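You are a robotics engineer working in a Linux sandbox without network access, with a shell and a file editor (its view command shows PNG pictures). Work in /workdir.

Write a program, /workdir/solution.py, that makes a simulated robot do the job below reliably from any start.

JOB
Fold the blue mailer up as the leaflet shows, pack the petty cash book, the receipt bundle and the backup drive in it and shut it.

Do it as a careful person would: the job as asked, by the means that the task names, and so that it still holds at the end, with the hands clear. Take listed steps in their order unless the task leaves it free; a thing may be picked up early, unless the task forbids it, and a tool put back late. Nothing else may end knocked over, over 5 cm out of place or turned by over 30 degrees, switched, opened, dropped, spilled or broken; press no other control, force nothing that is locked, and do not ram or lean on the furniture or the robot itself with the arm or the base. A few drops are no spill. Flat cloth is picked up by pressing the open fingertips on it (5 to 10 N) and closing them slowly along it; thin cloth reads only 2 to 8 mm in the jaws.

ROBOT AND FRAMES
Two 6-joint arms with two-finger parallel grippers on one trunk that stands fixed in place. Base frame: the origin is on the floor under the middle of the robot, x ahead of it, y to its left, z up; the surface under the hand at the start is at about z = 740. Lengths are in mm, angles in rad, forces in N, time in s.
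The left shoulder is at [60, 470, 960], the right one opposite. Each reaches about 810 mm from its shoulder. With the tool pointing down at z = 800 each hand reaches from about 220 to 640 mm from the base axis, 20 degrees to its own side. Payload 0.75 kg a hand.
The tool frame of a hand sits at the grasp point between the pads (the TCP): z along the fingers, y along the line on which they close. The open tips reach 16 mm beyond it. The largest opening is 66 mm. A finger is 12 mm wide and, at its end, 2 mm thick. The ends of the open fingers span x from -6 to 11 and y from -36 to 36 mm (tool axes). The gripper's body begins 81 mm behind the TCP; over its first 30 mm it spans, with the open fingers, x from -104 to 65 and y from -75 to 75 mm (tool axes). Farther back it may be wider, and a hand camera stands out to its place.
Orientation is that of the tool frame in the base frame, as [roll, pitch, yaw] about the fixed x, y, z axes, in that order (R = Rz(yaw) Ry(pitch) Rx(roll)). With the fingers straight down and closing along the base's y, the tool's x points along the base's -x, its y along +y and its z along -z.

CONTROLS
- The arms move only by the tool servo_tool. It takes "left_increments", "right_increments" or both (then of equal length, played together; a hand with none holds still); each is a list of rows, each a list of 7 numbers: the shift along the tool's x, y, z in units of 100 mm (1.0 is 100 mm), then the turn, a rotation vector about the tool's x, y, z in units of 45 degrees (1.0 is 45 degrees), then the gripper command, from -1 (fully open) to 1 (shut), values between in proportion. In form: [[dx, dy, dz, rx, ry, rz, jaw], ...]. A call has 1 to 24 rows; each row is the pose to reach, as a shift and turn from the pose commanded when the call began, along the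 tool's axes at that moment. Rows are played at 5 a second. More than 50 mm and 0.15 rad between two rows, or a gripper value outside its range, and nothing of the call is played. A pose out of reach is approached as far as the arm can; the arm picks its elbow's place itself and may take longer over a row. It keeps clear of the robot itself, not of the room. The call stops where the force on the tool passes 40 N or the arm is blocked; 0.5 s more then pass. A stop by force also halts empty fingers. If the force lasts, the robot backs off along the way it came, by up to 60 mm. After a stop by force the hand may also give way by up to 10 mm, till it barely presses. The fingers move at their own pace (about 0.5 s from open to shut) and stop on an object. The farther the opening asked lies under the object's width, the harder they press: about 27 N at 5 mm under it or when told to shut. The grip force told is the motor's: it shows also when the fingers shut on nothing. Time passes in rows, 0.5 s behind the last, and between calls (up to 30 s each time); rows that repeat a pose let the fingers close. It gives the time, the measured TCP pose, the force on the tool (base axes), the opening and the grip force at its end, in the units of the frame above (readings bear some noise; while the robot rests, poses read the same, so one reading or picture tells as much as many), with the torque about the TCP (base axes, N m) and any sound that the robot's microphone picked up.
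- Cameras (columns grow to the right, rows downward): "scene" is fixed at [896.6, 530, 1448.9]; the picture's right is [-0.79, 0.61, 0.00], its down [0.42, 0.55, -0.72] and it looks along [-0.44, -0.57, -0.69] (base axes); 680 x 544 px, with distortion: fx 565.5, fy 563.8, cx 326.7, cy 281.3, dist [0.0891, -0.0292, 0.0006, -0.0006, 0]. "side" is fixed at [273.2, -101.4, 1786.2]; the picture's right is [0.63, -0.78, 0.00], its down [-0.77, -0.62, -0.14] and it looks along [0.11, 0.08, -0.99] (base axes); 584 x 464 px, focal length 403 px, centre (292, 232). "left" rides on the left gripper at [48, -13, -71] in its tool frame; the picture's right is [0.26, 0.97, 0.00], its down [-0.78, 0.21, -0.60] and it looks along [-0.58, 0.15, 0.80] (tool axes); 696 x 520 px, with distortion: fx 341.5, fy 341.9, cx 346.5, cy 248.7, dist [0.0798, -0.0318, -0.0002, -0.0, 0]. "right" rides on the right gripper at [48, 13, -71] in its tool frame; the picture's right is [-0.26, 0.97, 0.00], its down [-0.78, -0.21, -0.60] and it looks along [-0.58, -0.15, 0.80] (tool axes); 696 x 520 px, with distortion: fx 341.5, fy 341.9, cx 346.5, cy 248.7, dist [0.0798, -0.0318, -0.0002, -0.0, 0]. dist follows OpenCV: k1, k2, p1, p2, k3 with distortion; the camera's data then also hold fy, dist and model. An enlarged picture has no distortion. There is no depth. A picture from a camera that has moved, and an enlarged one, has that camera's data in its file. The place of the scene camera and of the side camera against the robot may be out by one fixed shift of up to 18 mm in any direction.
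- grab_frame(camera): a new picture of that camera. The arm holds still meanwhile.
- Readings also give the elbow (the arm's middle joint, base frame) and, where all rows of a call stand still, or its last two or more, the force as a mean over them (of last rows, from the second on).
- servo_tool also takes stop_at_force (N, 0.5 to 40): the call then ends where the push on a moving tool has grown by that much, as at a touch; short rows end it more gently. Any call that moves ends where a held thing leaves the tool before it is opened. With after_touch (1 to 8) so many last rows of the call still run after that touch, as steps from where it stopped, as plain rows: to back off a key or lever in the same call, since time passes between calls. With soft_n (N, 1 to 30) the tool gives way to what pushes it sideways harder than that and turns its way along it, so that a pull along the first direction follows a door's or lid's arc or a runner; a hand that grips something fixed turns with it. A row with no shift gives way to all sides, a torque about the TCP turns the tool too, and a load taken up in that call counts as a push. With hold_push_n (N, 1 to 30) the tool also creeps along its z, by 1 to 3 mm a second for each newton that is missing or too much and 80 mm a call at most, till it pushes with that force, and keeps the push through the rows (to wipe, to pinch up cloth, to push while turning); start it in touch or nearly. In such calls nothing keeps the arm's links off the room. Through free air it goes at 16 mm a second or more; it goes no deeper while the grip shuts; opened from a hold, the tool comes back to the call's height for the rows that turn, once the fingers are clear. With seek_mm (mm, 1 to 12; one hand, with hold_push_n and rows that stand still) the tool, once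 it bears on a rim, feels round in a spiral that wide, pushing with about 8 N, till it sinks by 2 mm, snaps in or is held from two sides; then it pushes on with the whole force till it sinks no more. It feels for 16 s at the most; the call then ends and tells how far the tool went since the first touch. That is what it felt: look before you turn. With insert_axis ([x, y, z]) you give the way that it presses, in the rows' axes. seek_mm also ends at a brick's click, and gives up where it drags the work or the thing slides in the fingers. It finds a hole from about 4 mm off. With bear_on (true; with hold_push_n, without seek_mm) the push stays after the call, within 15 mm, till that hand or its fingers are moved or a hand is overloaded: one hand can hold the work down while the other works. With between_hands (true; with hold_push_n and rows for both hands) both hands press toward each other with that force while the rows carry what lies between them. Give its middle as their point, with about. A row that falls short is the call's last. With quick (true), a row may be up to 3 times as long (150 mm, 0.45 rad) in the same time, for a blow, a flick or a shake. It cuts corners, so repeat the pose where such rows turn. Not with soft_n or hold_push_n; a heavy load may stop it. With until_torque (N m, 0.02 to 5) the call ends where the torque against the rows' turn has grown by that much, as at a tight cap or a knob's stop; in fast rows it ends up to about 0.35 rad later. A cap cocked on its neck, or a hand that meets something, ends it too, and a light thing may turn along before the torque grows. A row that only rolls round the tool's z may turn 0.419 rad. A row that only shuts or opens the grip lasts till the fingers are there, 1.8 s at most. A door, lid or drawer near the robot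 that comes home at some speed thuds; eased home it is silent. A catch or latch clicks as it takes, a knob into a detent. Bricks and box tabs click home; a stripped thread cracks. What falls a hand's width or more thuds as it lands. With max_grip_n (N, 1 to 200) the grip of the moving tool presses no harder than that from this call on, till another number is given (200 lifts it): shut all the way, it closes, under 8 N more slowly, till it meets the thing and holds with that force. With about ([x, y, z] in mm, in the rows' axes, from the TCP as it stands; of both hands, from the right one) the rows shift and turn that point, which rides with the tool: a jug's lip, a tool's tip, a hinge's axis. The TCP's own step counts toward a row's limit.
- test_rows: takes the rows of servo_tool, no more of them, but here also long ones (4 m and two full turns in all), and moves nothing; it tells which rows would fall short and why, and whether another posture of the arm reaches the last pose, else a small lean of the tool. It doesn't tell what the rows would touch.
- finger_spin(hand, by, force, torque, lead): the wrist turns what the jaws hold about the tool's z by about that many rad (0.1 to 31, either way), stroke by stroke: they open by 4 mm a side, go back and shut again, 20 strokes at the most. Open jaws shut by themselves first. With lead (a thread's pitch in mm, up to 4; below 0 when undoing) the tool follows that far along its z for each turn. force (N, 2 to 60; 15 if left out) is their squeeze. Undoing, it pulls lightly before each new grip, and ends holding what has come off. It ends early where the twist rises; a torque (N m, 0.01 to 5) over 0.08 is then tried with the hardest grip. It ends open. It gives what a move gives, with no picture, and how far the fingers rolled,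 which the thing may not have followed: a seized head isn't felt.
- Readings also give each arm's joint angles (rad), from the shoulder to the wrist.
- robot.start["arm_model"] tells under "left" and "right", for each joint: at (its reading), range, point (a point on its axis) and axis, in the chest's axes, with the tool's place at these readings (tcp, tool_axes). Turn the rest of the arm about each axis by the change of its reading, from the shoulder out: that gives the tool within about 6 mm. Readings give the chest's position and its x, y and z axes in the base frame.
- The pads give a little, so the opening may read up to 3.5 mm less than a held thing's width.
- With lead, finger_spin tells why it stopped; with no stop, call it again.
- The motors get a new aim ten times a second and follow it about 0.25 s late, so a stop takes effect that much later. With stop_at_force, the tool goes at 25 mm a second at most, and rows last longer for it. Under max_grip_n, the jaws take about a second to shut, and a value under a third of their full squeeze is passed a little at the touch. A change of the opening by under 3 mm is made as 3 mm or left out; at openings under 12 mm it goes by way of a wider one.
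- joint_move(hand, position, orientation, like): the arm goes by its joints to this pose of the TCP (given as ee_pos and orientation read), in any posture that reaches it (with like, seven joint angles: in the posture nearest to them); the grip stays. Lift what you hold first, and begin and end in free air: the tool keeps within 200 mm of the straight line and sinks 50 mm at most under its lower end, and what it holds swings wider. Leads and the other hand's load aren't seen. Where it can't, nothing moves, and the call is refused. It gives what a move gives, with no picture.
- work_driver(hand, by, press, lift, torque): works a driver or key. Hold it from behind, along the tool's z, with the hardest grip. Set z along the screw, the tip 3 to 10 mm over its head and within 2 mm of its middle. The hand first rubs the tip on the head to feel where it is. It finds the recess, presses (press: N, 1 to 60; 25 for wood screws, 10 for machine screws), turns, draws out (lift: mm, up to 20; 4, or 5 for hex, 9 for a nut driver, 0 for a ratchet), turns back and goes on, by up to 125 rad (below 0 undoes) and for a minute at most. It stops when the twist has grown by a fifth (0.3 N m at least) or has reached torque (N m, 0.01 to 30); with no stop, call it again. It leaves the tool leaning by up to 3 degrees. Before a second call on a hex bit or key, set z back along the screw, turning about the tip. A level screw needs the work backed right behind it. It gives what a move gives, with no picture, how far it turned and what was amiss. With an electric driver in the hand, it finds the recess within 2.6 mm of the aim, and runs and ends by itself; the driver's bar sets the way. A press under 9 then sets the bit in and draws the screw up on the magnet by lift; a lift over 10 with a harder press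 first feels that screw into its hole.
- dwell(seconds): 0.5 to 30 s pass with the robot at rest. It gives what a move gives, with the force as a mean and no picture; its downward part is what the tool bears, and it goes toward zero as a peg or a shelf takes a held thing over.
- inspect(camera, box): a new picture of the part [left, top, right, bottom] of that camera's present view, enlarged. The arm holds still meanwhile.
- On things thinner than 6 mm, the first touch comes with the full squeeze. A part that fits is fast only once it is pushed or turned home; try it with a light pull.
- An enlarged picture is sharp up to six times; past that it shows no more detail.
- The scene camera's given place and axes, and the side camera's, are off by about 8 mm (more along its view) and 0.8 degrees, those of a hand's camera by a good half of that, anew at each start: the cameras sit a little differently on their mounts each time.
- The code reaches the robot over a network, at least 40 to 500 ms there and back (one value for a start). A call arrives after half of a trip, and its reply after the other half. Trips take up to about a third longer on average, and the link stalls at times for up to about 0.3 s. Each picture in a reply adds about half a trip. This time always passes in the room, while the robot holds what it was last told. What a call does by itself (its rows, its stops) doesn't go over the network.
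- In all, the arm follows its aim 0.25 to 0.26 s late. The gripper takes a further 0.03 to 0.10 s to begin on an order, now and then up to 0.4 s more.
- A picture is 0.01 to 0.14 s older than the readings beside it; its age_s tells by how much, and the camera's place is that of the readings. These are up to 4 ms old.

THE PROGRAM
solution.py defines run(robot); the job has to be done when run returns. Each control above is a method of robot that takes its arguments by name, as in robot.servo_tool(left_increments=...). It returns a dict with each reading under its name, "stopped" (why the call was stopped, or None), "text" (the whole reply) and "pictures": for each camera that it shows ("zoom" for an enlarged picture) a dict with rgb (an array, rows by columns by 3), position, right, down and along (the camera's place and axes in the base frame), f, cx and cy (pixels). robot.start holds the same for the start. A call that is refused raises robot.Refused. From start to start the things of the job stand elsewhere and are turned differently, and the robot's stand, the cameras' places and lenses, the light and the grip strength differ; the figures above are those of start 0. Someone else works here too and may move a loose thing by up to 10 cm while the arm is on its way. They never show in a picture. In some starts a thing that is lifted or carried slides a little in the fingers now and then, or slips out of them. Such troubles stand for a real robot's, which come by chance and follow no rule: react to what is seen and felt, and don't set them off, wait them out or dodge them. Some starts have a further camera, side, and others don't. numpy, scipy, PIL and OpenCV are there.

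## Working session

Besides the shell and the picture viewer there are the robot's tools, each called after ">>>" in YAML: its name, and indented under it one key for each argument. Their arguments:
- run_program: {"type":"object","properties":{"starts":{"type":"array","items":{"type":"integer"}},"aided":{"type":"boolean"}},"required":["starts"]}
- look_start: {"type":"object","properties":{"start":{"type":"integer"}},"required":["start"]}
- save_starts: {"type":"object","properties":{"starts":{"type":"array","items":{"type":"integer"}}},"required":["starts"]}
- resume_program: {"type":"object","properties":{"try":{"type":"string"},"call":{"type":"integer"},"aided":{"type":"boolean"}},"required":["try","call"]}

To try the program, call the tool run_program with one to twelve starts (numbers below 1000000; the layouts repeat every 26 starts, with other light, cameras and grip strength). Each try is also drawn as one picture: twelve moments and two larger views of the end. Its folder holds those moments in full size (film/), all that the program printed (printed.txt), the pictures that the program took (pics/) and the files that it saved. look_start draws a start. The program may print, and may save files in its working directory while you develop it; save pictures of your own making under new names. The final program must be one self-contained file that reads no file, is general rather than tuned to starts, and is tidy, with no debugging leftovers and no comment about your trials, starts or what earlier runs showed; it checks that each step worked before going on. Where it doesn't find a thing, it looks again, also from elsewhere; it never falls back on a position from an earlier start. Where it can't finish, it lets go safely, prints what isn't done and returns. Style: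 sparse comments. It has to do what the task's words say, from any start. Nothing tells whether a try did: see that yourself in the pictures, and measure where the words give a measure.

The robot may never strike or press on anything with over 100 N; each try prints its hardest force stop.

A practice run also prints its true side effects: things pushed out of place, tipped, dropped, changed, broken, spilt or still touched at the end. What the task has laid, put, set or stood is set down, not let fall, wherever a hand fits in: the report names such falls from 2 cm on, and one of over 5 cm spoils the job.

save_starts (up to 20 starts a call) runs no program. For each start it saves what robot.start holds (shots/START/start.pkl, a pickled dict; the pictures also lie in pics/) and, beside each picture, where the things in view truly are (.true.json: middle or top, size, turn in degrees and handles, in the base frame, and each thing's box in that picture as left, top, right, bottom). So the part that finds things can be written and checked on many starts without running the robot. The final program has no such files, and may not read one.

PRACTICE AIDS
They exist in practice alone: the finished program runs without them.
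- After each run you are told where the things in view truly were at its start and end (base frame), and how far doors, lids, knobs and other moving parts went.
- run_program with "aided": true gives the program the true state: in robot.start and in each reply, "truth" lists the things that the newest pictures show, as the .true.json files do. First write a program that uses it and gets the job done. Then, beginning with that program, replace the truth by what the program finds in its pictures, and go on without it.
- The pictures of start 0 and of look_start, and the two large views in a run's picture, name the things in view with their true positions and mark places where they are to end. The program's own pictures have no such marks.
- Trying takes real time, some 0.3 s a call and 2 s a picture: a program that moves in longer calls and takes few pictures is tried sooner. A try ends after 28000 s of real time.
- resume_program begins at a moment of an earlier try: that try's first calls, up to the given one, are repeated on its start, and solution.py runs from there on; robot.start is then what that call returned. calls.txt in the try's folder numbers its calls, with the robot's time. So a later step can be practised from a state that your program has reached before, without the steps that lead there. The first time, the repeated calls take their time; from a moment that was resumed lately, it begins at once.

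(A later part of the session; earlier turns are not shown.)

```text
truly, at the end (base frame, mm): blue mailer middle [399.0, 2.0, 741.0], turned -87.0 degrees; petty cash book middle [390.0, -10.0, 751.0], turned -177.0 degrees; blue mailer inside top [403.0, 2.0, 743.0], turned -87.0 degrees; receipt bundle middle [391.0, -10.0, 766.0], turned 3.0 degrees; backup drive middle [389.0, 6.0, 781.0], turned 3.0 degrees; blue mailer left wall top middle [393.0, 107.0, 810.0], turned to 92.2 degrees (shut 90.0, open 0.0); blue mailer right wall top middle [406.0, -103.0, 811.0], turned to 86.7 degrees (shut 90.0, open 0.0); blue mailer left front ear middle [356.0, 105.0, 775.0], turned to 89.6 degrees (shut 90.0, open 0.0); blue mailer right front ear middle [369.0, -105.0, 775.0], turned to 89.6 degrees (shut 90.0, open 0.0); blue mailer left lid wing middle [394.0, 97.0, 782.0], turned to 93.4 degrees (shut 90.0, open 0.0); blue mailer left outer wall middle [393.0, 110.0, 776.0], turned to 89.6 degrees (shut 90.0, open 0.0); blue mailer right lid wing middle [405.0, -94.0, 782.0], turned to 90.9 degrees (shut 90.0, open 0.0); blue mailer right outer wall middle [406.0, -106.0, 776.0], turned to 89.6 degrees (shut 90.0, open 0.0); blue mailer left inner wall middle [393.0, 103.0, 776.0], turned to 87.2 degrees (shut 90.0, open 0.0); blue mailer right inner wall middle [405.0, -99.0, 777.0], turned to 92.7 degrees (shut 90.0, open 0.0); blue mailer left back ear middle [429.0, 109.0, 774.0], turned to 89.6 degrees (shut 90.0, open 0.0)
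truly, parts that move: blue mailer back wall turns from 90 (shut) to 0 (open) degrees: -0 at the start, -0 to 152.9 on the way, 90.8 at the end; blue mailer left outer wall turns from 90 (shut) to 0 (open) degrees: 0 at the start, 0 to 90.4 on the way, 89.6 at the end; blue mailer right inner wall turns from 90 (shut) to 0 (open) degrees: 0 at the start, 0 to 112.1 on the way, 92.7 at the end; blue mailer front wall turns from 90 (shut) to 0 (open) degrees: 0 at the start, 0 to 151.7 on the way, 89.4 at the end; blue mailer left back ear turns from 90 (shut) to 0 (open) degrees: 0 at the start, -46.3 to 148.2 on the way, 89.6 at the end; blue mailer right wall top turns from 90 (shut) to 0 (open) degrees: 0 at the start, 0 to 99.8 on the way, 86.7 at the end; blue mailer right outer wall turns from 90 (shut) to 0 (open) degrees: 0 at the start, 0 to 90.4 on the way, 89.6 at the end; blue mailer left wall top turns from 90 (shut) to 0 (open) degrees: 0 at the start, 0 to 98.2 on the way, 92.2 at the end
DONE t=1325 helped 0

start 71: the program ran to its end; ended at 1442 s after 893 calls; force stops 1, the hardest at 40 N; side effects: none; picture: runs/064_start71/film.png
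truly, at the start (base frame, mm): blue mailer middle [315.0, 145.0, 741.0], turned -77.0 degrees; petty cash book middle [580.0, -102.0, 748.0], turned 166.0 degrees; blue mailer inside top [319.0, 146.0, 743.0], turned -77.0 degrees; receipt bundle middle [429.0, -249.0, 748.0], turned 113.0 degrees; backup drive middle [629.0, 355.0, 748.0], turned -125.0 degrees; blue mailer right inner wall middle [364.0, -67.0, 741.0], turned to 0.0 degrees (shut 90.0, open 0.0); blue mailer right wall top middle [356.0, -31.0, 741.0], turned to 0.0 degrees (shut 90.0, open 0.0); blue mailer right outer wall middle [348.0, 6.0, 741.0], turned to 0.0 degrees (shut 90.0, open 0.0); blue mailer right front ear middle [249.0, -9.0, 741.0], turned to -0.0 degrees (shut 90.0, open 0.0); blue mailer right back ear middle [443.0, 36.0, 741.0], turned to 0.0 degrees (shut 90.0, open 0.0); blue mailer back wall middle [414.0, 168.0, 741.0], turned to -0.0 degrees (shut 90.0, open 0.0); blue mailer front wall middle [217.0, 122.0, 741.0], turned to 0.0 degrees (shut 90.0, open 0.0); blue mailer left outer wall middle [283.0, 284.0, 741.0], turned to 0.0 degrees (shut 90.0, open 0.0); blue mailer right lid wing middle [539.0, 70.0, 741.0], turned to 0.0 degrees (shut 90.0, open 0.0); blue mailer left back ear middle [382.0, 299.0, 741.0], turned to 0.0 degrees (shut 90.0, open 0.0); blue mailer left front ear middle [188.0, 254.0, 741.0], turned to -0.0 degrees (shut 90.0, open 0.0)
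truly, at the end (base frame, mm): blue mailer middle [394.0, 12.0, 741.0], turned -86.0 degrees; petty cash book middle [385.0, -1.0, 751.0], turned -175.0 degrees; blue mailer inside top [398.0, 12.0, 743.0], turned -86.0 degrees; receipt bundle middle [388.0, 0.0, 766.0], turned -176.0 degrees; backup drive middle [384.0, 20.0, 781.0], turned -175.0 degrees; blue mailer left wall top middle [386.0, 117.0, 810.0], turned to 94.2 degrees (shut 90.0, open 0.0); blue mailer right wall top middle [402.0, -93.0, 810.0], turned to 91.2 degrees (shut 90.0, open 0.0); blue mailer left front ear middle [349.0, 114.0, 775.0], turned to 89.6 degrees (shut 90.0, open 0.0); blue mailer right front ear middle [365.0, -96.0, 775.0], turned to 89.6 degrees (shut 90.0, open 0.0); blue mailer left lid wing middle [387.0, 107.0, 782.0], turned to 94.2 degrees (shut 90.0, open 0.0); blue mailer right lid wing middle [401.0, -84.0, 782.0], turned to 92.2 degrees (shut 90.0, open 0.0); blue mailer left outer wall middle [386.0, 120.0, 776.0], turned to 89.6 degrees (shut 90.0, open 0.0); blue mailer right outer wall middle [402.0, -96.0, 776.0], turned to 89.6 degrees (shut 90.0, open 0.0); blue mailer left inner wall middle [386.0, 113.0, 776.0], turned to 85.2 degrees (shut 90.0, open 0.0); blue mailer right inner wall middle [402.0, -89.0, 776.0], turned to 88.2 degrees (shut 90.0, open 0.0); blue mailer left back ear middle [422.0, 120.0, 774.0], turned to 89.6 degrees (shut 90.0, open 0.0)
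truly, parts that move: blue mailer right inner wall turns from 90 (shut) to 0 (open) degrees: 0 at the start, 0 to 111.3 on the way, 88.2 at the end; blue mailer right wall top turns from 90 (shut) to 0 (open) degrees: 0 at the start, 0 to 99.7 on the way, 91.2 at the end; blue mailer right outer wall turns from 90 (shut) to 0 (open) degrees: 0 at the start, -0.1 to 90.4 on the way, 89.6 at the end; blue mailer right front ear turns from 90 (shut) to 0 (open) degrees: -0 at the start, -53.5 to 145.1 on the way, 89.6 at the end; blue mailer right back ear turns from 90 (shut) to 0 (open) degrees: 0 at the start, -40.8 to 149.4 on the way, 89.6 at the end; blue mailer back wall turns from 90 (shut) to 0 (open) degrees: -0 at the start, -0 to 151.4 on the way, 91.1 at the end; blue mailer front wall turns from 90 (shut) to 0 (open) degrees: 0 at the start, 0 to 153.7 on the way, 89.3 at the end; blue mailer left outer wall turns from 90 (shut) to 0 (open) degrees: 0 at the start, -0.2 to 90.4 on the way, 89.6 at the end
Trouble with rolling a side wall in: stopped in row 1 (right hand): the force on the tool passed its limit at 40 N (the readings are from after the stop); the commanded pose is now the measured one
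DONE t=1441 helped 0

start 80: the program ran to its end; ended at 1202 s after 836 calls; force stops 0; side effects: none; picture: runs/064_start80/film.png
truly, at the start (base frame, mm): blue mailer middle [264.0, 54.0, 741.0], turned -69.0 degrees; petty cash book middle [600.0, -235.0, 748.0], turned 26.0 degrees; blue mailer inside top [268.0, 55.0, 743.0], turned -69.0 degrees; receipt bundle middle [402.0, -329.0, 748.0], turned -112.0 degrees; backup drive middle [633.0, 212.0, 748.0], turned -52.0 degrees; blue mailer back wall middle [358.0, 91.0, 741.0], turned to -0.0 degrees (shut 90.0, open 0.0); blue mailer right inner wall middle [343.0, -149.0, 741.0], turned to 0.0 degrees (shut 90.0, open 0.0); blue mailer right wall top middle [329.0, -115.0, 741.0], turned to 0.0 degrees (shut 90.0, open 0.0); blue mailer right outer wall middle [316.0, -79.0, 741.0], turned to 0.0 degrees (shut 90.0, open 0.0); blue mailer left back ear middle [308.0, 216.0, 741.0], turned to 0.0 degrees (shut 90.0, open 0.0); blue mailer lid middle [451.0, 126.0, 741.0], turned to 0.0 degrees (shut 90.0, open 0.0); blue mailer right front ear middle [220.0, -108.0, 741.0], turned to -0.0 degrees (shut 90.0, open 0.0); blue mailer left outer wall middle [212.0, 187.0, 741.0], turned to 0.0 degrees (shut 90.0, open 0.0); blue mailer left lid wing middle [407.0, 242.0, 741.0], turned to 0.0 degrees (shut 90.0, open 0.0); blue mailer right back ear middle [406.0, -36.0, 741.0], turned to 0.0 degrees (shut 90.0, open 0.0); blue mailer left wall top middle [198.0, 223.0, 741.0], turned to 0.0 degrees (shut 90.0, open 0.0)
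truly, at the end (base frame, mm): blue mailer middle [426.0, 1.0, 741.0], turned -90.0 degrees; petty cash book middle [412.0, -13.0, 751.0], turned 0.0 degrees; blue mailer inside top [430.0, 1.0, 743.0], turned -90.0 degrees; receipt bundle middle [412.0, -11.0, 766.0], turned 0.0 degrees; backup drive middle [411.0, 4.0, 781.0], turned 0.0 degrees; blue mailer left wall top middle [426.0, 106.0, 810.0], turned to 91.7 degrees (shut 90.0, open 0.0); blue mailer right wall top middle [425.0, -104.0, 811.0], turned to 89.2 degrees (shut 90.0, open 0.0); blue mailer right front ear middle [389.0, -104.0, 775.0], turned to 89.6 degrees (shut 90.0, open 0.0); blue mailer left lid wing middle [427.0, 96.0, 782.0], turned to 93.7 degrees (shut 90.0, open 0.0); blue mailer left outer wall middle [426.0, 110.0, 776.0], turned to 89.6 degrees (shut 90.0, open 0.0); blue mailer left inner wall middle [426.0, 103.0, 776.0], turned to 87.7 degrees (shut 90.0, open 0.0); blue mailer right lid wing middle [426.0, -95.0, 782.0], turned to 91.4 degrees (shut 90.0, open 0.0); blue mailer right outer wall middle [425.0, -107.0, 776.0], turned to 89.6 degrees (shut 90.0, open 0.0); blue mailer right inner wall middle [425.0, -100.0, 777.0], turned to 90.2 degrees (shut 90.0, open 0.0); blue mailer left back ear middle [462.0, 106.0, 774.0], turned to 89.6 degrees (shut 90.0, open 0.0); blue mailer right back ear middle [461.0, -104.0, 774.0], turned to 89.6 degrees (shut 90.0, open 0.0)
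truly, parts that move: blue mailer back wall turns from 90 (shut) to 0 (open) degrees: -0 at the start, -0 to 151.4 on the way, 90.6 at the end; blue mailer right inner wall turns from 90 (shut) to 0 (open) degrees: 0 at the start, 0 to 112.9 on the way, 90.2 at the end; blue mailer right wall top turns from 90 (shut) to 0 (open) degrees: 0 at the start, 0 to 98.1 on the way, 89.2 at the end; blue mailer right outer wall turns from 90 (shut) to 0 (open) degrees: 0 at the start, 0 to 90.4 on the way, 89.6 at the end; blue mailer left back ear turns from 90 (shut) to 0 (open) degrees: 0 at the start, -40.4 to 148 on the way, 89.6 at the end; blue mailer lid turns from 90 (shut) to 0 (open) degrees: 0 at the start, -2.2 to 91.5 on the way, 91.5 at the end; blue mailer right front ear turns from 90 (shut) to 0 (open) degrees: -0 at the start, -58.9 to 147.7 on the way, 89.6 at the end; blue mailer left outer wall turns from 90 (shut) to 0 (open) degrees: 0 at the start, 0 to 90.4 on the way, 89.6 at the end
DONE t=1202 helped 0

start 81: the program ran to its end; ended at 1504 s after 1139 calls; force stops 2, the hardest at 41 N; side effects: none; picture: runs/064_start81/film.png
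truly, at the start (base frame, mm): blue mailer middle [312.0, -55.0, 741.0], turned -57.0 degrees; petty cash book middle [624.0, -259.0, 748.0], turned 1.0 degrees; blue mailer inside top [315.0, -53.0, 743.0], turned -57.0 degrees; receipt bundle middle [436.0, -342.0, 748.0], turned -82.0 degrees; backup drive middle [634.0, 209.0, 748.0], turned 163.0 degrees; blue mailer left back ear middle [323.0, 112.0, 741.0], turned to 0.0 degrees (shut 90.0, open 0.0); blue mailer right inner wall middle [429.0, -239.0, 741.0], turned to 0.0 degrees (shut 90.0, open 0.0); blue mailer back wall middle [397.0, -1.0, 741.0], turned to -0.0 degrees (shut 90.0, open 0.0); blue mailer left outer wall middle [235.0, 65.0, 741.0], turned to 0.0 degrees (shut 90.0, open 0.0); blue mailer left lid wing middle [415.0, 157.0, 741.0], turned to 0.0 degrees (shut 90.0, open 0.0); blue mailer right wall top middle [409.0, -208.0, 741.0], turned to 0.0 degrees (shut 90.0, open 0.0); blue mailer left wall top middle [214.0, 97.0, 741.0], turned to 0.0 degrees (shut 90.0, open 0.0); blue mailer lid middle [481.0, 52.0, 741.0], turned to 0.0 degrees (shut 90.0, open 0.0); blue mailer left inner wall middle [194.0, 128.0, 741.0], turned to 0.0 degrees (shut 90.0, open 0.0); signing cloth middle [604.0, -495.0, 759.0], its own corners [[501.0, -445.0, 747.0], [564.0, -514.0, 741.0], [695.0, -542.0, 748.0], [670.0, -401.0, 743.0]], 26% lying open; blue mailer right outer wall middle [389.0, -176.0, 741.0], turned to 0.0 degrees (shut 90.0, open 0.0)
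truly, at the end (base frame, mm): blue mailer middle [504.0, 4.0, 741.0], turned -103.0 degrees; petty cash book middle [488.0, -3.0, 751.0], turned -13.0 degrees; blue mailer inside top [508.0, 4.0, 743.0], turned -103.0 degrees; receipt bundle middle [485.0, -9.0, 766.0], turned -12.0 degrees; backup drive middle [488.0, 16.0, 781.0], turned 167.0 degrees; blue mailer tuck flap middle [432.0, 21.0, 877.0], turned to 40.6 degrees (shut 90.0, open 0.0); blue mailer right lid wing middle [479.0, -89.0, 824.0], turned to 91.2 degrees (shut 90.0, open 0.0); blue mailer left lid wing middle [522.0, 99.0, 824.0], turned to 92.1 degrees (shut 90.0, open 0.0); blue mailer right wall top middle [481.0, -98.0, 810.0], turned to 93.7 degrees (shut 90.0, open 0.0); blue mailer left wall top middle [528.0, 107.0, 811.0], turned to 89.4 degrees (shut 90.0, open 0.0); blue mailer left front ear middle [493.0, 115.0, 774.0], turned to 89.6 degrees (shut 90.0, open 0.0); blue mailer right front ear middle [446.0, -90.0, 774.0], turned to 89.6 degrees (shut 90.0, open 0.0); blue mailer right outer wall middle [480.0, -101.0, 776.0], turned to 89.6 degrees (shut 90.0, open 0.0); blue mailer lid middle [515.0, 2.0, 846.0], turned to 56.2 degrees (shut 90.0, open 0.0); blue mailer left outer wall middle [529.0, 110.0, 776.0], turned to 89.6 degrees (shut 90.0, open 0.0); blue mailer right inner wall middle [482.0, -94.0, 776.0], turned to 85.7 degrees (shut 90.0, open 0.0)
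truly, parts that move: blue mailer left back ear turns from 90 (shut) to 0 (open) degrees: 0 at the start, -61.1 to 149.1 on the way, 89.6 at the end; blue mailer right inner wall turns from 90 (shut) to 0 (open) degrees: 0 at the start, -10.1 to 110.6 on the way, 85.7 at the end; blue mailer back wall turns from 90 (shut) to 0 (open) degrees: -0 at the start, -0 to 157.5 on the way, 91 at the end; blue mailer left outer wall turns from 90 (shut) to 0 (open) degrees: 0 at the start, -0.9 to 90.4 on the way, 89.6 at the end; blue mailer left lid wing turns from 90 (shut) to 0 (open) degrees: 0 at the start, -17.9 to 155.6 on the way, 92.1 at the end; blue mailer right wall top turns from 90 (shut) to 0 (open) degrees: 0 at the start, 0 to 100.8 on the way, 93.7 at the end; blue mailer left wall top turns from 90 (shut) to 0 (open) degrees: 0 at the start, 0 to 100 on the way, 89.4 at the end; blue mailer lid turns from 90 (shut) to 0 (open) degrees: 0 at the start, -1.9 to 87.8 on the way, 56.2 at the end
Trouble with folding an ear: a pose was out of reach
Trouble with rolling a side wall in: stopped in row 5 (right hand): the force on the tool passed its limit at 41 N (the readings are from after the stop); the commanded pose is now the measured one
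Trouble with rolling a side wall in: stopped in row 3 (right hand): the force on the tool passed its limit at 40 N (the readings are from after the stop); the commanded pose is now the measured one
FAIL shutting the lid t=1494 Failed shutting the lid did not succeed close:1842 see_to:1937 see_to:1179

start 82: the program ran to its end; ended at 1164 s after 881 calls; force stops 2, the hardest at 40 N; side effects: none; picture: runs/064_start82/film.png
truly, at the start (base frame, mm): blue mailer middle [277.0, 47.0, 741.0], turned -112.0 degrees; petty cash book middle [635.0, -229.0, 748.0], turned -174.0 degrees; blue mailer inside top [280.0, 45.0, 743.0], turned -112.0 degrees; receipt bundle middle [464.0, -291.0, 748.0], turned -89.0 degrees; backup drive middle [544.0, 246.0, 748.0], turned -127.0 degrees; blue mailer left outer wall middle [330.0, 180.0, 741.0], turned to 0.0 degrees (shut 90.0, open 0.0); blue mailer left back ear middle [420.0, 135.0, 741.0], turned to 0.0 degrees (shut 90.0, open 0.0); blue mailer back wall middle [370.0, 9.0, 741.0], turned to -0.0 degrees (shut 90.0, open 0.0); blue mailer left wall top middle [344.0, 215.0, 741.0], turned to 0.0 degrees (shut 90.0, open 0.0); blue mailer left inner wall middle [358.0, 249.0, 741.0], turned to 0.0 degrees (shut 90.0, open 0.0); blue mailer left front ear middle [235.0, 210.0, 741.0], turned to -0.0 degrees (shut 90.0, open 0.0); blue mailer front wall middle [183.0, 85.0, 741.0], turned to 0.0 degrees (shut 90.0, open 0.0); blue mailer left lid wing middle [510.0, 85.0, 741.0], turned to 0.0 degrees (shut 90.0, open 0.0); blue mailer lid middle [462.0, -28.0, 741.0], turned to 0.0 degrees (shut 90.0, open 0.0); blue mailer right back ear middle [318.0, -116.0, 741.0], turned to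 0.0 degrees (shut 90.0, open 0.0); blue mailer right outer wall middle [223.0, -86.0, 741.0], turned to 0.0 degrees (shut 90.0, open 0.0)
truly, at the end (base frame, mm): blue mailer middle [361.0, -4.0, 742.0], turned -75.0 degrees; petty cash book middle [354.0, -16.0, 751.0], turned -164.0 degrees; blue mailer inside top [364.0, -3.0, 743.0], turned -75.0 degrees; receipt bundle middle [354.0, -16.0, 766.0], turned 15.0 degrees; backup drive middle [348.0, 4.0, 781.0], turned -166.0 degrees; blue mailer left lid wing middle [376.0, 99.0, 877.0], turned to 93.4 degrees (shut 90.0, open 0.0); blue mailer right lid wing middle [426.0, -87.0, 877.0], turned to 90.8 degrees (shut 90.0, open 0.0); blue mailer right wall top middle [388.0, -106.0, 810.0], turned to 94.8 degrees (shut 90.0, open 0.0); blue mailer right front ear middle [353.0, -115.0, 775.0], turned to 89.6 degrees (shut 90.0, open 0.0); blue mailer left wall top middle [333.0, 97.0, 811.0], turned to 90.1 degrees (shut 90.0, open 0.0); blue mailer right outer wall middle [389.0, -109.0, 776.0], turned to 89.6 degrees (shut 90.0, open 0.0); blue mailer right inner wall middle [387.0, -102.0, 776.0], turned to 84.8 degrees (shut 90.0, open 0.0); blue mailer left back ear middle [368.0, 107.0, 775.0], turned to 89.6 degrees (shut 90.0, open 0.0); blue mailer left outer wall middle [332.0, 101.0, 776.0], turned to 89.6 degrees (shut 90.0, open 0.0); blue mailer left inner wall middle [334.0, 94.0, 776.0], turned to 89.3 degrees (shut 90.0, open 0.0); blue mailer tuck flap middle [401.0, 7.0, 956.0], turned to 59.6 degrees (shut 90.0, open 0.0)
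truly, parts that move: blue mailer left outer wall turns from 90 (shut) to 0 (open) degrees: 0 at the start, 0 to 90.4 on the way, 89.6 at the end; blue mailer left back ear turns from 90 (shut) to 0 (open) degrees: 0 at the start, -26.6 to 145.8 on the way, 89.6 at the end; blue mailer back wall turns from 90 (shut) to 0 (open) degrees: -0 at the start, -0 to 147.4 on the way, 91.1 at the end; blue mailer left wall top turns from 90 (shut) to 0 (open) degrees: 0 at the start, 0 to 100 on the way, 90.1 at the end; blue mailer left inner wall turns from 90 (shut) to 0 (open) degrees: 0 at the start, 0 to 109.6 on the way, 89.3 at the end; blue mailer left front ear turns from 90 (shut) to 0 (open) degrees: -0 at the start, -42.7 to 142.2 on the way, 89.6 at the end; blue mailer front wall turns from 90 (shut) to 0 (open) degrees: 0 at the start, 0 to 150.7 on the way, 89.4 at the end; blue mailer left lid wing turns from 90 (shut) to 0 (open) degrees: 0 at the start, -35.5 to 157.9 on the way, 93.4 at the end
Trouble with folding the back wall: stopped in row 24 (right hand): the force on the tool passed its limit at 40 N (the readings are from after the stop); the commanded pose is now the measured one
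Trouble with shutting the lid: stopped in row 18 (left hand): the force on the tool passed its limit at 40 N (the readings are from after the stop); the commanded pose is now the measured one
DONE t=1163 helped 0

start 89: the program ran to its end; ended at 1192 s after 830 calls; force stops 0; side effects: none; picture: runs/064_start89/film.png
truly, at the start (base frame, mm): blue mailer middle [298.0, -14.0, 741.0], turned -79.0 degrees; petty cash book middle [631.0, -244.0, 748.0], turned -77.0 degrees; blue mailer inside top [302.0, -13.0, 743.0], turned -79.0 degrees; receipt bundle middle [498.0, -290.0, 748.0], turned 160.0 degrees; backup drive middle [634.0, 226.0, 748.0], turned -5.0 degrees; blue mailer right inner wall middle [339.0, -228.0, 741.0], turned to 0.0 degrees (shut 90.0, open 0.0); blue mailer right wall top middle [332.0, -191.0, 741.0], turned to 0.0 degrees (shut 90.0, open 0.0); blue mailer right outer wall middle [325.0, -154.0, 741.0], turned to 0.0 degrees (shut 90.0, open 0.0); blue mailer right back ear middle [422.0, -128.0, 741.0], turned to 0.0 degrees (shut 90.0, open 0.0); blue mailer left back ear middle [371.0, 138.0, 741.0], turned to 0.0 degrees (shut 90.0, open 0.0); blue mailer left outer wall middle [272.0, 127.0, 741.0], turned to 0.0 degrees (shut 90.0, open 0.0); blue mailer left wall top middle [265.0, 164.0, 741.0], turned to 0.0 degrees (shut 90.0, open 0.0); blue mailer right front ear middle [226.0, -165.0, 741.0], turned to -0.0 degrees (shut 90.0, open 0.0); blue mailer left inner wall middle [258.0, 201.0, 741.0], turned to 0.0 degrees (shut 90.0, open 0.0); blue mailer right lid wing middle [519.0, -97.0, 741.0], turned to 0.0 degrees (shut 90.0, open 0.0); blue mailer back wall middle [398.0, 5.0, 741.0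], turned to -0.0 degrees (shut 90.0, open 0.0)
truly, at the end (base frame, mm): blue mailer middle [401.0, -2.0, 741.0], turned -91.0 degrees; petty cash book middle [391.0, -12.0, 751.0], turned -1.0 degrees; blue mailer inside top [405.0, -2.0, 743.0], turned -91.0 degrees; receipt bundle middle [391.0, -13.0, 766.0], turned 180.0 degrees; backup drive middle [389.0, 5.0, 781.0], turned -1.0 degrees; blue mailer left wall top middle [402.0, 103.0, 810.0], turned to 94.1 degrees (shut 90.0, open 0.0); blue mailer right wall top middle [399.0, -107.0, 811.0], turned to 89.4 degrees (shut 90.0, open 0.0); blue mailer left front ear middle [366.0, 104.0, 775.0], turned to 89.6 degrees (shut 90.0, open 0.0); blue mailer right front ear middle [363.0, -106.0, 775.0], turned to 89.6 degrees (shut 90.0, open 0.0); blue mailer left lid wing middle [402.0, 94.0, 782.0], turned to 93.3 degrees (shut 90.0, open 0.0); blue mailer left outer wall middle [403.0, 107.0, 776.0], turned to 89.6 degrees (shut 90.0, open 0.0); blue mailer left inner wall middle [402.0, 99.0, 776.0], turned to 85.3 degrees (shut 90.0, open 0.0); blue mailer right lid wing middle [400.0, -98.0, 782.0], turned to 92.7 degrees (shut 90.0, open 0.0); blue mailer right outer wall middle [399.0, -110.0, 776.0], turned to 89.6 degrees (shut 90.0, open 0.0); blue mailer right inner wall middle [399.0, -103.0, 777.0], turned to 90.0 degrees (shut 90.0, open 0.0); blue mailer left back ear middle [438.0, 103.0, 774.0], turned to 89.6 degrees (shut 90.0, open 0.0)
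truly, parts that move: blue mailer right inner wall turns from 90 (shut) to 0 (open) degrees: 0 at the start, 0 to 111.9 on the way, 90 at the end; blue mailer right wall top turns from 90 (shut) to 0 (open) degrees: 0 at the start, 0 to 98.7 on the way, 89.4 at the end; blue mailer right outer wall turns from 90 (shut) to 0 (open) degrees: 0 at the start, 0 to 90.4 on the way, 89.6 at the end; blue mailer right back ear turns from 90 (shut) to 0 (open) degrees: 0 at the start, -30 to 145.8 on the way, 89.6 at the end; blue mailer left back ear turns from 90 (shut) to 0 (open) degrees: 0 at the start, -30 to 148 on the way, 89.6 at the end; blue mailer left outer wall turns from 90 (shut) to 0 (open) degrees: 0 at the start, 0 to 90.4 on the way, 89.6 at the end; blue mailer left wall top turns from 90 (shut) to 0 (open) degrees: 0 at the start, 0 to 99.4 on the way, 94.1 at the end; blue mailer right front ear turns from 90 (shut) to 0 (open) degrees: -0 at the start, -52.4 to 142 on the way, 89.6 at the end
DONE t=1192 helped 0

start 91: the program ran to its end; ended at 1342 s after 834 calls; force stops 0; side effects: none; picture: runs/064_start91/film.png
truly, at the start (base frame, mm): blue mailer middle [284.0, -116.0, 741.0], turned -62.0 degrees; petty cash book middle [547.0, -309.0, 748.0], turned 100.0 degrees; blue mailer inside top [288.0, -114.0, 743.0], turned -62.0 degrees; receipt bundle middle [431.0, -442.0, 748.0], turned -170.0 degrees; backup drive middle [618.0, 175.0, 748.0], turned 160.0 degrees; blue mailer left back ear middle [308.0, 50.0, 741.0], turned to 0.0 degrees (shut 90.0, open 0.0); blue mailer left outer wall middle [216.0, 10.0, 741.0], turned to 0.0 degrees (shut 90.0, open 0.0); blue mailer right inner wall middle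 [388.0, -308.0, 741.0], turned to 0.0 degrees (shut 90.0, open 0.0); blue mailer right wall top middle [371.0, -275.0, 741.0], turned to 0.0 degrees (shut 90.0, open 0.0); blue mailer left wall top middle [198.0, 43.0, 741.0], turned to 0.0 degrees (shut 90.0, open 0.0); blue mailer back wall middle [373.0, -68.0, 741.0], turned to -0.0 degrees (shut 90.0, open 0.0); blue mailer right front ear middle [261.0, -282.0, 741.0], turned to -0.0 degrees (shut 90.0, open 0.0); blue mailer right outer wall middle [352.0, -242.0, 741.0], turned to 0.0 degrees (shut 90.0, open 0.0); blue mailer left inner wall middle [180.0, 76.0, 741.0], turned to 0.0 degrees (shut 90.0, open 0.0); blue mailer left lid wing middle [403.0, 88.0, 741.0], turned to 0.0 degrees (shut 90.0, open 0.0); blue mailer left front ear middle [132.0, -45.0, 741.0], turned to -0.0 degrees (shut 90.0, open 0.0)
truly, at the end (base frame, mm): blue mailer middle [391.0, -2.0, 741.0], turned -90.0 degrees; petty cash book middle [382.0, -13.0, 751.0], turned -180.0 degrees; blue mailer inside top [395.0, -2.0, 743.0], turned -90.0 degrees; receipt bundle middle [382.0, -19.0, 766.0], turned -180.0 degrees; backup drive middle [379.0, -2.0, 781.0], turned -180.0 degrees; blue mailer left wall top middle [392.0, 103.0, 810.0], turned to 90.7 degrees (shut 90.0, open 0.0); blue mailer right wall top middle [391.0, -108.0, 810.0], turned to 93.6 degrees (shut 90.0, open 0.0); blue mailer right front ear middle [354.0, -108.0, 775.0], turned to 89.6 degrees (shut 90.0, open 0.0); blue mailer left lid wing middle [392.0, 93.0, 782.0], turned to 93.1 degrees (shut 90.0, open 0.0); blue mailer left outer wall middle [392.0, 106.0, 776.0], turned to 89.6 degrees (shut 90.0, open 0.0); blue mailer left inner wall middle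 [392.0, 99.0, 776.0], turned to 88.7 degrees (shut 90.0, open 0.0); blue mailer right lid wing middle [391.0, -99.0, 782.0], turned to 91.7 degrees (shut 90.0, open 0.0); blue mailer right outer wall middle [391.0, -111.0, 776.0], turned to 89.6 degrees (shut 90.0, open 0.0); blue mailer right inner wall middle [391.0, -104.0, 776.0], turned to 85.8 degrees (shut 90.0, open 0.0); blue mailer left back ear middle [427.0, 103.0, 774.0], turned to 89.6 degrees (shut 90.0, open 0.0); blue mailer right back ear middle [427.0, -108.0, 774.0], turned to 89.6 degrees (shut 90.0, open 0.0)
truly, parts that move: blue mailer left back ear turns from 90 (shut) to 0 (open) degrees: 0 at the start, -30.9 to 148.3 on the way, 89.6 at the end; blue mailer left outer wall turns from 90 (shut) to 0 (open) degrees: 0 at the start, 0 to 90.4 on the way, 89.6 at the end; blue mailer right inner wall turns from 90 (shut) to 0 (open) degrees: 0 at the start, 0 to 111.3 on the way, 85.8 at the end; blue mailer right wall top turns from 90 (shut) to 0 (open) degrees: 0 at the start, 0 to 98.2 on the way, 93.6 at the end; blue mailer left wall top turns from 90 (shut) to 0 (open) degrees: 0 at the start, 0 to 100 on the way, 90.7 at the end; blue mailer back wall turns from 90 (shut) to 0 (open) degrees: -0 at the start, -0 to 149 on the way, 91.1 at the end; blue mailer right front ear turns from 90 (shut) to 0 (open) degrees: -0 at the start, -50.1 to 144.6 on the way, 89.6 at the end; blue mailer right outer wall turns from 90 (shut) to 0 (open) degrees: 0 at the start, 0 to 90.4 on the way, 89.6 at the end
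DONE t=1341 helped 0
```

```bash
cd /workdir; cut -c1-220 runs/064_start82/trace.txt | awk '/folding the back wall/{f=1} f' | head -90
```

```text
> folding the back wall 156
367 obs [416 5 -2.8]  #26 e.innerR+4
TROUBLE folding the back wall stopped in row 24 (right hand): the force on the tool passed its limit at 40 N (the readings are from after the stop); the commanded pose is now the m crease_back_wall:1451 push_back_wall:14
378   trouble [350 -43 20.2] back=54 wingL=2 |l p[45 91 74] m[0 0 0] F[ 4 -1 -2] w0 |r p[ -16 -161   10] m[0 0 0] F[-1 -1  1] w0 ^row 24 (right hand): the force on the tool passed its limit #27
413 obs [350 -43 20.1] earFL=-14 #28 pics8
> folding the back wall 160
> sliding the blank into place 0
432 obs [411 0 0.6]  #29
440 obs [413 3 0.7] back=48 #30
462   back held [398 4 5.5] back=147 earBL=-27 wingL=-35 earBR=-27 |l p[ 0 87 33] m[4 3 3] F[ 6  3 11] w0 #31
469 obs [398 4 5.6] back=85 wingL=-26 earBR=-11 #32
MARK 1 call 346
== 2 folding the ears in
> folding an ear 148
> sliding the blank into place 0
488 obs [413 -4 -1.2]  #33
498 obs [414 -2 -1.2] back=82 #34 e.lid-3 e.innerR+4
515   earFL held [414 -2 -1.2] front=82 earBL=-11 earFL=142 |l p[-34  62  27] m[ 1 -1  2] F[ 2  0 -3] w0 #35
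520 obs [414 -2 -1.2] earFL=83 #36 e.lid-3 e.innerR+5
> folding an ear 148
539   earBL held [414 -2 -1.3] back=76 earBL=146 |l p[36 62 25] m[ 1 -1  0] F[-3  3  2] w0 #37
546 obs [414 -2 -1.2] earBL=85 #38 e.lid-3 e.innerR+6
> folding an ear 148
560 obs [415 -3 -1.2]  #39
578   earFR held [415 -3 -1.2] earFR=149 |r p[-36 -63  26] m[-1  0  1] F[ 3  1 -5] w0 #40
584 obs [415 -3 -1.2] earFR=88 #41
> folding an ear 148
603   earBR held [415 -3 -1.2] earBR=145 |r p[ 35 -63  26] m[1 1 1] F[ 1  0 -4] w0 #42
609 obs [415 -3 -1.1] earBR=85 #43
MARK 2 call 444
== 3 rolling the right side in
> rolling a side wall in 0
> squaring the walls -1
617   back held [415 -3 -1.1] back=92 lid=6 wingR=9 |r p[ 74 -87  76] m[ 3 -3 -3] F[11  2 -6] w0 #44
629   front nudged [415 -3 -1.1] front=92 back=86 lid=1 |r p[-75 -50  59] m[-2  0  1] F[-7 -7  3] w0 #45
635 obs [415 -3 -1.1] front=89 #46 e.wingL-4
> raising an outer wall 78
> lifting a side flap 2
652   squeezed [415 -3 -1.1]  |r p[  -9 -230    6] m[ 3 -5  0] F[ 5 -2 17] w47 #47
658   pried [415 -2 -0.8] outerR=6 topR=32 innerR=18 |r p[ -10 -200   63] m[ 2 -4  0] F[-1 -3 -4] w43 #48
668 obs [415 -2 -0.8]  #49 e.wingL-4
MARK priedR call 493
680   caught [415 -2 -0.8] topR=25 innerR=13 |r p[ -22 -208   32] m[0 2 1] F[-3  0  2] w2 #50
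689   outer held [415 -3 -1.1] earBR=88 wingR=1 outerR=80 topR=16 innerR=7 |l p[-16  56   3] m[-3  1  2] F[ 1  0 23] w0 |r p[ -25 -114  108] m[-3 -1 -5] F[-4 -6 -4] w2 #51
698 obs [415 -3 -1.1]  #52 e.wingL-4
MARK raisedR call 517
723   stood up [415 -3 -1.1] outerR=85 |r p[ -21 -124   76] m[ 1 -1  0] F[ 0 -3 -4] w20 #53
732   top held [415 -3 -1.1] outerR=89 topR=98 innerR=50 |r p[ -20 -107   43] m[2 5 5] F[-2 -1  5] w37 #54
737   roll [415 -3 -1.1] innerR=61 |r p[-22 -99  10] m[0 3 2] F[1 2 3] w44 #55
740   pinched [415 -2 -0.8] topR=70 innerR=110 |r p[ -22 -106   13] m[ 0 -1 -2] F[5 6 0] w8 #56
744   rocked [414 -3 -1.3] topR=80 innerR=100 |r p[ -24 -108   12] m[-2 -1 -1] F[-5 -7  9] w10 ~heard: click, click #57
752 obs [414 -3 -1.2]  #58 e.wingL-4 e.earFR-5
771   pressed [414 -3 -1.4] topR=91 innerR=90 |r p[  -7 -102   70] m[-2  1 -3] F[10 12 17] w0 #59
780 obs [412 -6 -1.8]  #60 e.wingL-4 e.earFR-6
MARK 3 call 575
== 4 rolling the left side in
> rolling a side wall in 0
805 obs [413 -5 -1.9]  #61
> raising an outer wall 78
> lifting a side flap 2
821   squeezed [413 -5 -2.0]  |l p[-11 228   2] m[1 3 0] F[-3  4 11] w45 #62
827   pried [413 -5 -2.1] outerL=6 topL=34 innerL=15 |l p[-10 200  59] m[3 4 1] F[-1  3 -3] w41 #63
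837 obs [413 -5 -2.0]  #64
MARK priedL call 611
848   caught [413 -5 -2.1] outerL=3 topL=28 innerL=11 |l p[-22 208  32] m[ 0 -3  1] F[-4  1  4] w2 #65
858   outer held [412 -4 -1.3] earFL=88 outerL=77 topL=22 innerL=6 |l p[-23 114 110] m[-1  1 -3] F[-5  6 -2] w2 |r p[-13 -54   5] m[-1  0  4] F[ 2  0 24] w0 #66
866 obs [412 -4 -1.3] earFL=84 #67
MARK raisedL call 635
892   stood up [412 -5 -1.3] earBL=89 earFL=89 outerL=82 topL=19 |l p[-21 123  76] m[ 1 -1  1] F[ 5 -3 -4] w20 #68
900   top held [412 -5 -1.3] outerL=90 topL=100 innerL=48 |l p[-18 106  46] m[ 4 -6  8] F[-2  1  5] w37 #69
906   roll [412 -5 -1.3] innerL=62 |l p[-23  99  10] m[-1 -3  2] F[ 0 -2  3] w44 #70
909   pinched [412 -5 -1.6] topL=70 innerL=110 |l p[-23 104  13] m[-1 -1 -2] F[  7 -10   0] w8 #71
912   rocked [410 -3 -1.0] topL=80 innerL=100 |l p[-26 106  12] m[-4 -1 -1] F[-6  5 11] w10 ~heard: click, click #72
921 obs [410 -3 -0.9] back=89 #73 e.earFL-7
940   pressed [410 -3 -1.0] topL=89 innerL=90 |l p[ -6 102  74] m[-1 -1  1] F[ 10 -10  21] w0 #74
949 obs [410 -3 -0.9]  #75 e.earFL-7
MARK 4 call 693
== 5 packing the petty cash book
> packing the petty cash book 0
975   gripped [410 -3 -1.0]  |r p[  50 -428    4] m[0 0 0] F[ 0 -1  6] w55 #76
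    took p[ 441 -432  267]e[-2 -1 -1] z772 t0
983   set [410 -3 -1.0]  |r p[ -7 -12   6] m[2 0 1] F[2 2 4] w55 #77
989 obs [407 -4 -1.5]  #78
MARK 5 call 724
== 6 packing the receipt bundle
> packing the receipt bundle 0
999   gripped [407 -4 -1.5] lid=-1 |r p[ -94 -435    3] m[-1  0 -1] F[1 0 4] w55 #79
    took r[ 294 -435  166]e[-4  0  0] z774 t0
1010   set [407 -4 -1.4]  |r p[ -8 -13  21] m[ 1 -2  1] F[0 1 4] w55 #80
1015 obs [405 -4 -1.5]  #81
```

```bash
cd /workdir; cut -c1-200 runs/064_start68/trace.txt | awk '/== 3/{f=1} f' | head -80
```

```text
== 3 rolling the right side in
> rolling a side wall in 0
> squaring the walls -1
635   back held [397 10 1.5] back=92 lid=4 wingR=6 |r p[ 73 -87  75] m[ 2 -3 -3] F[10  3 -6] w0 #39
649   front nudged [397 10 1.5] front=92 back=87 |r p[-75 -51  58] m[-2 -1  0] F[-6 -7  2] w0 #40
656 obs [397 10 1.4]  #41
> raising an outer wall 78
> lifting a side flap 2
677   squeezed [397 10 1.6]  |r p[ -10 -229    2] m[ 3 -4  0] F[ 2 -5 14] w44 #42
685   pried [397 10 1.7] topR=37 innerR=18 |r p[ -10 -201   62] m[ 2 -5  2] F[-1 -7  0] w41 #43
696 obs [397 10 1.8] lid=1 #44 e.lid-3
MARK priedR call 392
711   caught [397 10 1.7] outerR=3 topR=26 innerR=13 |r p[ -22 -209   33] m[0 2 2] F[-4  0  3] w2 #45
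722   outer held [396 10 1.3] wingR=1 outerR=77 topR=20 innerR=7 |l p[-14  54   4] m[-1  0  3] F[ 2 -2 25] w0 |r p[ -22 -115  110] m[ 0 -2 -3] F[-3 -6 -1] w2 #46
732 obs [396 10 1.4]  #47 e.lid-3
MARK raisedR call 414
757   stood up [396 10 1.3] front=89 earFR=89 outerR=84 |r p[ -23 -122   76] m[-1  2  1] F[ 2 -1  3] w21 #48
768   top held [396 10 1.3] earBR=90 outerR=90 topR=100 innerR=46 |r p[ -18 -106   46] m[4 5 8] F[-3  0  5] w37 #49
775   roll [396 10 1.3] innerR=62 |r p[ -25 -100    9] m[-3  2  1] F[-1  1  3] w44 #50
779   pinched [396 10 1.3] topR=69 innerR=111 |r p[ -24 -105   12] m[-2  0 -3] F[ 7 10 -2] w8 #51
784   rocked [395 9 1.0] topR=79 innerR=101 |r p[ -25 -106   11] m[-3  1 -2] F[-6 -5  9] w10 #52
789   rocked [395 9 1.0]  |r p[ -25 -109   10] m[-3  1 -3] F[-1  2 10] w14 ~heard: click, click #53
800 obs [395 10 1.0] innerR=98 #54 e.earFR-8
818   pressed [395 9 1.0] topR=95 innerR=86 |r p[  -8 -103   73] m[-3  0  0] F[ 2  2 25] w0 #55
829 obs [395 10 1.0]  #56 e.earFR-8
MARK 3 call 469
== 4 rolling the left side in
> rolling a side wall in 0
854 obs [395 10 1.1]  #57
> raising an outer wall 78
> lifting a side flap 2
874   squeezed [395 9 1.0]  |l p[-12 227   4] m[0 3 1] F[ 0  3 19] w48 #58
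882   pried [395 8 0.8]  |l p[-12 196  61] m[0 0 1] F[ 1  0 -2] w0 #59
894 obs [395 8 0.8]  #60 e.lid-3
> lifting a side flap 3.5
915   squeezed [395 8 0.7]  |l p[ -9 231   4] m[3 6 0] F[ 4  9 15] w40 #61
924   pried [394 7 0.8] topL=8 innerL=68 |l p[-12 196  66] m[0 0 5] F[-3  5  6] w27 #62
936 obs [394 7 0.9]  #63 e.lid-3
MARK priedL call 528
951   caught [394 7 0.8] topL=3 innerL=39 |l p[-23 211  30] m[-1  0 -1] F[-5  3  4] w2 #64
962   outer held [393 7 1.2] outerL=78 innerL=26 |l p[-25 115 111] m[-3  2 -3] F[-3  6 -1] w2 |r p[-13 -54   3] m[-3 -3  2] F[ 2 -1 22] w0 #65
972 obs [393 7 1.1] innerL=31 #66 e.lid-3
MARK raisedL call 550
993   stood up [393 7 1.3] earBL=89 outerL=85 |l p[-21 124  75] m[1 1 0] F[-4  5  5] w18 #67
1003   top held [393 7 1.3] outerL=88 topL=61 innerL=95 |l p[-22 108  41] m[ 0 -4  3] F[-2  2  4] w37 #68
1009   roll [393 7 1.3] topL=57 innerL=103 |l p[-24  99  10] m[-2 -3  2] F[ 1 -2  3] w44 #69
1014   pinched [393 6 1.3] innerL=120 |l p[-24 105  11] m[-2  0 -4] F[  7 -10  -2] w8 #70
1019   rocked [392 8 1.7] topL=62 |l p[-27 108  11] m[-5  0 -2] F[-6  7  8] w10 #71
1024   rocked [392 8 1.7] innerL=116 |l p[-26 110  10] m[-4  1 -3] F[-6  3 10] w15 #72
1034 obs [392 8 1.6] earBL=87 #73 e.earFL+8 e.lid-3
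1034 obs [392 8 1.6]  #74 e.earFL+9 e.lid-3
> rolling a side wall in 1
MARK raisedL call 590
1060   roll [392 8 1.6] earBL=90 topL=52 innerL=107 |l p[-23 100   9] m[-1 -2  1] F[ 0 -2  3] w46 #75
1065   pinched [391 8 1.9] topL=59 innerL=120 |l p[-24 105  10] m[-2  0 -5] F[  7 -12  -2] w8 #76
1070   rocked [389 11 2.1] topL=62 innerL=118 |l p[-27 109   9] m[-5  1 -3] F[-4  7  8] w10 #77
1074   rocked [389 11 2.1] topL=71 innerL=109 |l p[-27 111   9] m[-5  2 -4] F[-6  5 12] w16 #78
1085 obs [389 10 2.0]  #79 e.earFL+6 e.lid-3
1103   pressed [389 10 2.1]  |l p[ -9 101  72] m[-4 -2 -1] F[  7 -10  21] w0 #80
1113 obs [389 11 2.0] earBL=87 #81 e.earFL+12 e.lid-3 VISERR 
> rolling a side wall in 2
MARK raisedL call 634
1139   roll [389 11 2.1] earBL=90 topL=56 innerL=104 |l p[-24  99  10] m[-2 -3  2] F[ 1 -2  4] w43 #82
1143   pinched [389 10 2.3] topL=60 innerL=119 |l p[-24 104  11] m[-2 -1 -4] F[  7 -10  -2] w8 #83
1148   rocked [387 12 2.9] topL=64 innerL=116 |l p[-27 107  11] m[-5  0 -2] F[-5  5  8] w10 #84
1153   rocked [388 12 2.9]  |l p[-27 110  10] m[-5  0 -2] F[-5  3 12] w15 #85
1164 obs [388 12 2.7] earBL=87 #86
1164 obs [388 12 2.7]  #87
> rolling a side wall in 3
MARK raisedL call 666
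1191   roll [388 12 2.7] earBL=90 topL=56 innerL=105 |l p[-24 102   9] m[-2 -1  1] F[ 1 -3  3] w44 #88
1195   pinched [388 10 2.9] topL=61 innerL=119 |l p[-23 105  11] m[-1  0 -4] F[  6 -11  -5] w8 #89
1200   rocked [386 13 3.8] topL=64 innerL=116 |l p[-27 108  11] m[-5  0 -2] F[-3  3  9] w10 #90
1205   rocked [386 13 3.8]  |l p[-27 110  10] m[-5  0 -3] F[-4  2 12] w15 #91
1215 obs [386 12 3.4] earBL=87 #92
1215 obs [387 12 3.3]  #93
> rolling a side wall in 4
MARK raisedL call 698
TROUBLE rolling a side wall in the left arm cannot reach [359.  99. 822.] attempt:1630 roll_side:1578 curl_side:1564
1232   trouble [387 12 3.4] outerL=52 topL=40 innerL=72 |l p[-23 154  54] m[-1  0  0] F[-4  2  4] w60 |r p[-12 -55   2] m[-8  1  1] F[-1  2 22] w0 #94
```

```bash
cd /workdir; cut -c1-230 runs/064_start82/trace.txt | awk '/== 7/{f=1} f' | head -60; echo; cut -c1-200 runs/064_start82/trace.txt | grep -B12 "folding the back wall 156" | head -14
```

```text
== 7 packing the backup drive
> packing the backup drive 0
1025   gripped [405 -4 -1.6]  |l p[ 21 480   3] m[-2  0 -1] F[-3  0  3] w53 #82
    took b[437 476 166]e[ 4 -2  0] z773 t0
1035   set [405 -4 -1.5]  |l p[-9  9 44] m[ 0 -3  9] F[-6  6  9] w53 #83
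1040 obs [405 -4 -1.5]  #84
MARK 7 call 778
== 8 folding the wings
> turning the wings 0
1048   wings [405 -4 -1.0]  |l p[ 87 135 155] m[0 2 0] F[ 5 -1  6] w2 |r p[  69 -138  156] m[ 0 -1  1] F[-5 -3  0] w2 #85
1059   wings held [408 -2 -2.3] wingL=92 wingR=91 |l p[ 31  95 157] m[0 0 0] F[-3  5  0] w2 |r p[ 31 -97 155] m[ 0 -1 -1] F[-3 -6 -1] w2 #86
1066 obs [408 -2 -2.7] wingL=52 wingR=51 #87
MARK wings0 call 798
> folding the wings 157
1082   wings pinched [408 1 -2.9] wingL=158 wingR=155 |l p[ 62  55 149] m[ 1  2 -1] F[-5  4  1] w21 |r p[ 62 -53 148] m[ 1  0 -1] F[-4 -4  2] w23 #88
1090 obs [409 1 -2.9] wingL=94 wingR=91 #89
MARK 8 call 812
== 9 shutting the lid
> folding the tuck flap 100
1101 obs [409 1 -2.8]  #90
1108   tuck gripped [409 1 -2.8]  |l p[ 67  50 244] m[ 0  0 -1] F[-2  1  4] w2 #91
1118   tuck held [409 1 -3.1] tuck=99 |l p[ 25  48 193] m[ 0 -2  0] F[-2  3  2] w2 |r p[  -1 -100   79] m[0 5 3] F[-1  1 16] w65 #92
1126 obs [409 1 -2.9] tuck=57 #93
MARK tuck call 842
> shutting the lid 12
1140   tuck over [390 4 2.3] lid=12 tuck=113 topR=95 innerR=84 |l p[  1  16 139] m[28  9 26] F[23 -2 24] w54 |r p[-12 -96  78] m[-10   9   2] F[-3  2 19] w65 #94
1143   tuck in [387 4 3.1] tuck=84 |l p[  3  14 127] m[34  7 41] F[20  3 25] w62 |r p[-13 -95  78] m[-11  10   2] F[-4  2 17] w65 #95
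TROUBLE shutting the lid stopped in row 18 (left hand): the force on the tool passed its limit at 40 N (the readings are from after the stop); the commanded pose is now the me shut_lid:1828 go:615 move:612
1149   trouble [363 -3 14.1] lid=6 tuck=77 |l p[-24  13 124] m[0 0 0] F[-2  3  4] w66 |r p[-15 -94  78] m[0 0 0] F[-2  0  2] w65 ^row 18 (left hand): the force on the tool passed its limit  #96
1163 obs [361 -4 15.3] tuck=60 #97 pics6 e.wingL-38 e.wingR-11 e.tuck+24
MARK 9 call 881
DONE t=1163 helped 0

274 obs [411 2 -2.3]  #18 e.innerR+5
284   caught [411 2 -2.3] earFL=42 |l p[-103  133   27] m[ 0  1 -1] F[-6  9 12] w2 #19
293   top [411 2 -2.4] front=61 earFL=56 |l p[-55 126  48] m[-1 -1  0] F[-9  2  2] w2 #20
301 obs [411 2 -2.3] front=33 #21 e.innerR+5
> flattening an ear -12
313   flat [411 2 -2.4] front=21 earFL=-2 |l p[-102  152   18] m[-1  0  1] F[2 0 4] w0 #22
318 obs [411 2 -2.3] front=25 #23 e.innerR+5
MARK frontstart call 249
> folding the front wall 155
340   front held [413 2 -3.0] front=151 earFL=-43 earFR=-42 |l p[17 34 30] m[ 0 -4  2] F[-6  2  9] w66 #24
350 obs [413 2 -3.0] front=88 earFR=-20 #25 e.innerR+4
MARK front call 268
> folding the back wall 156
```

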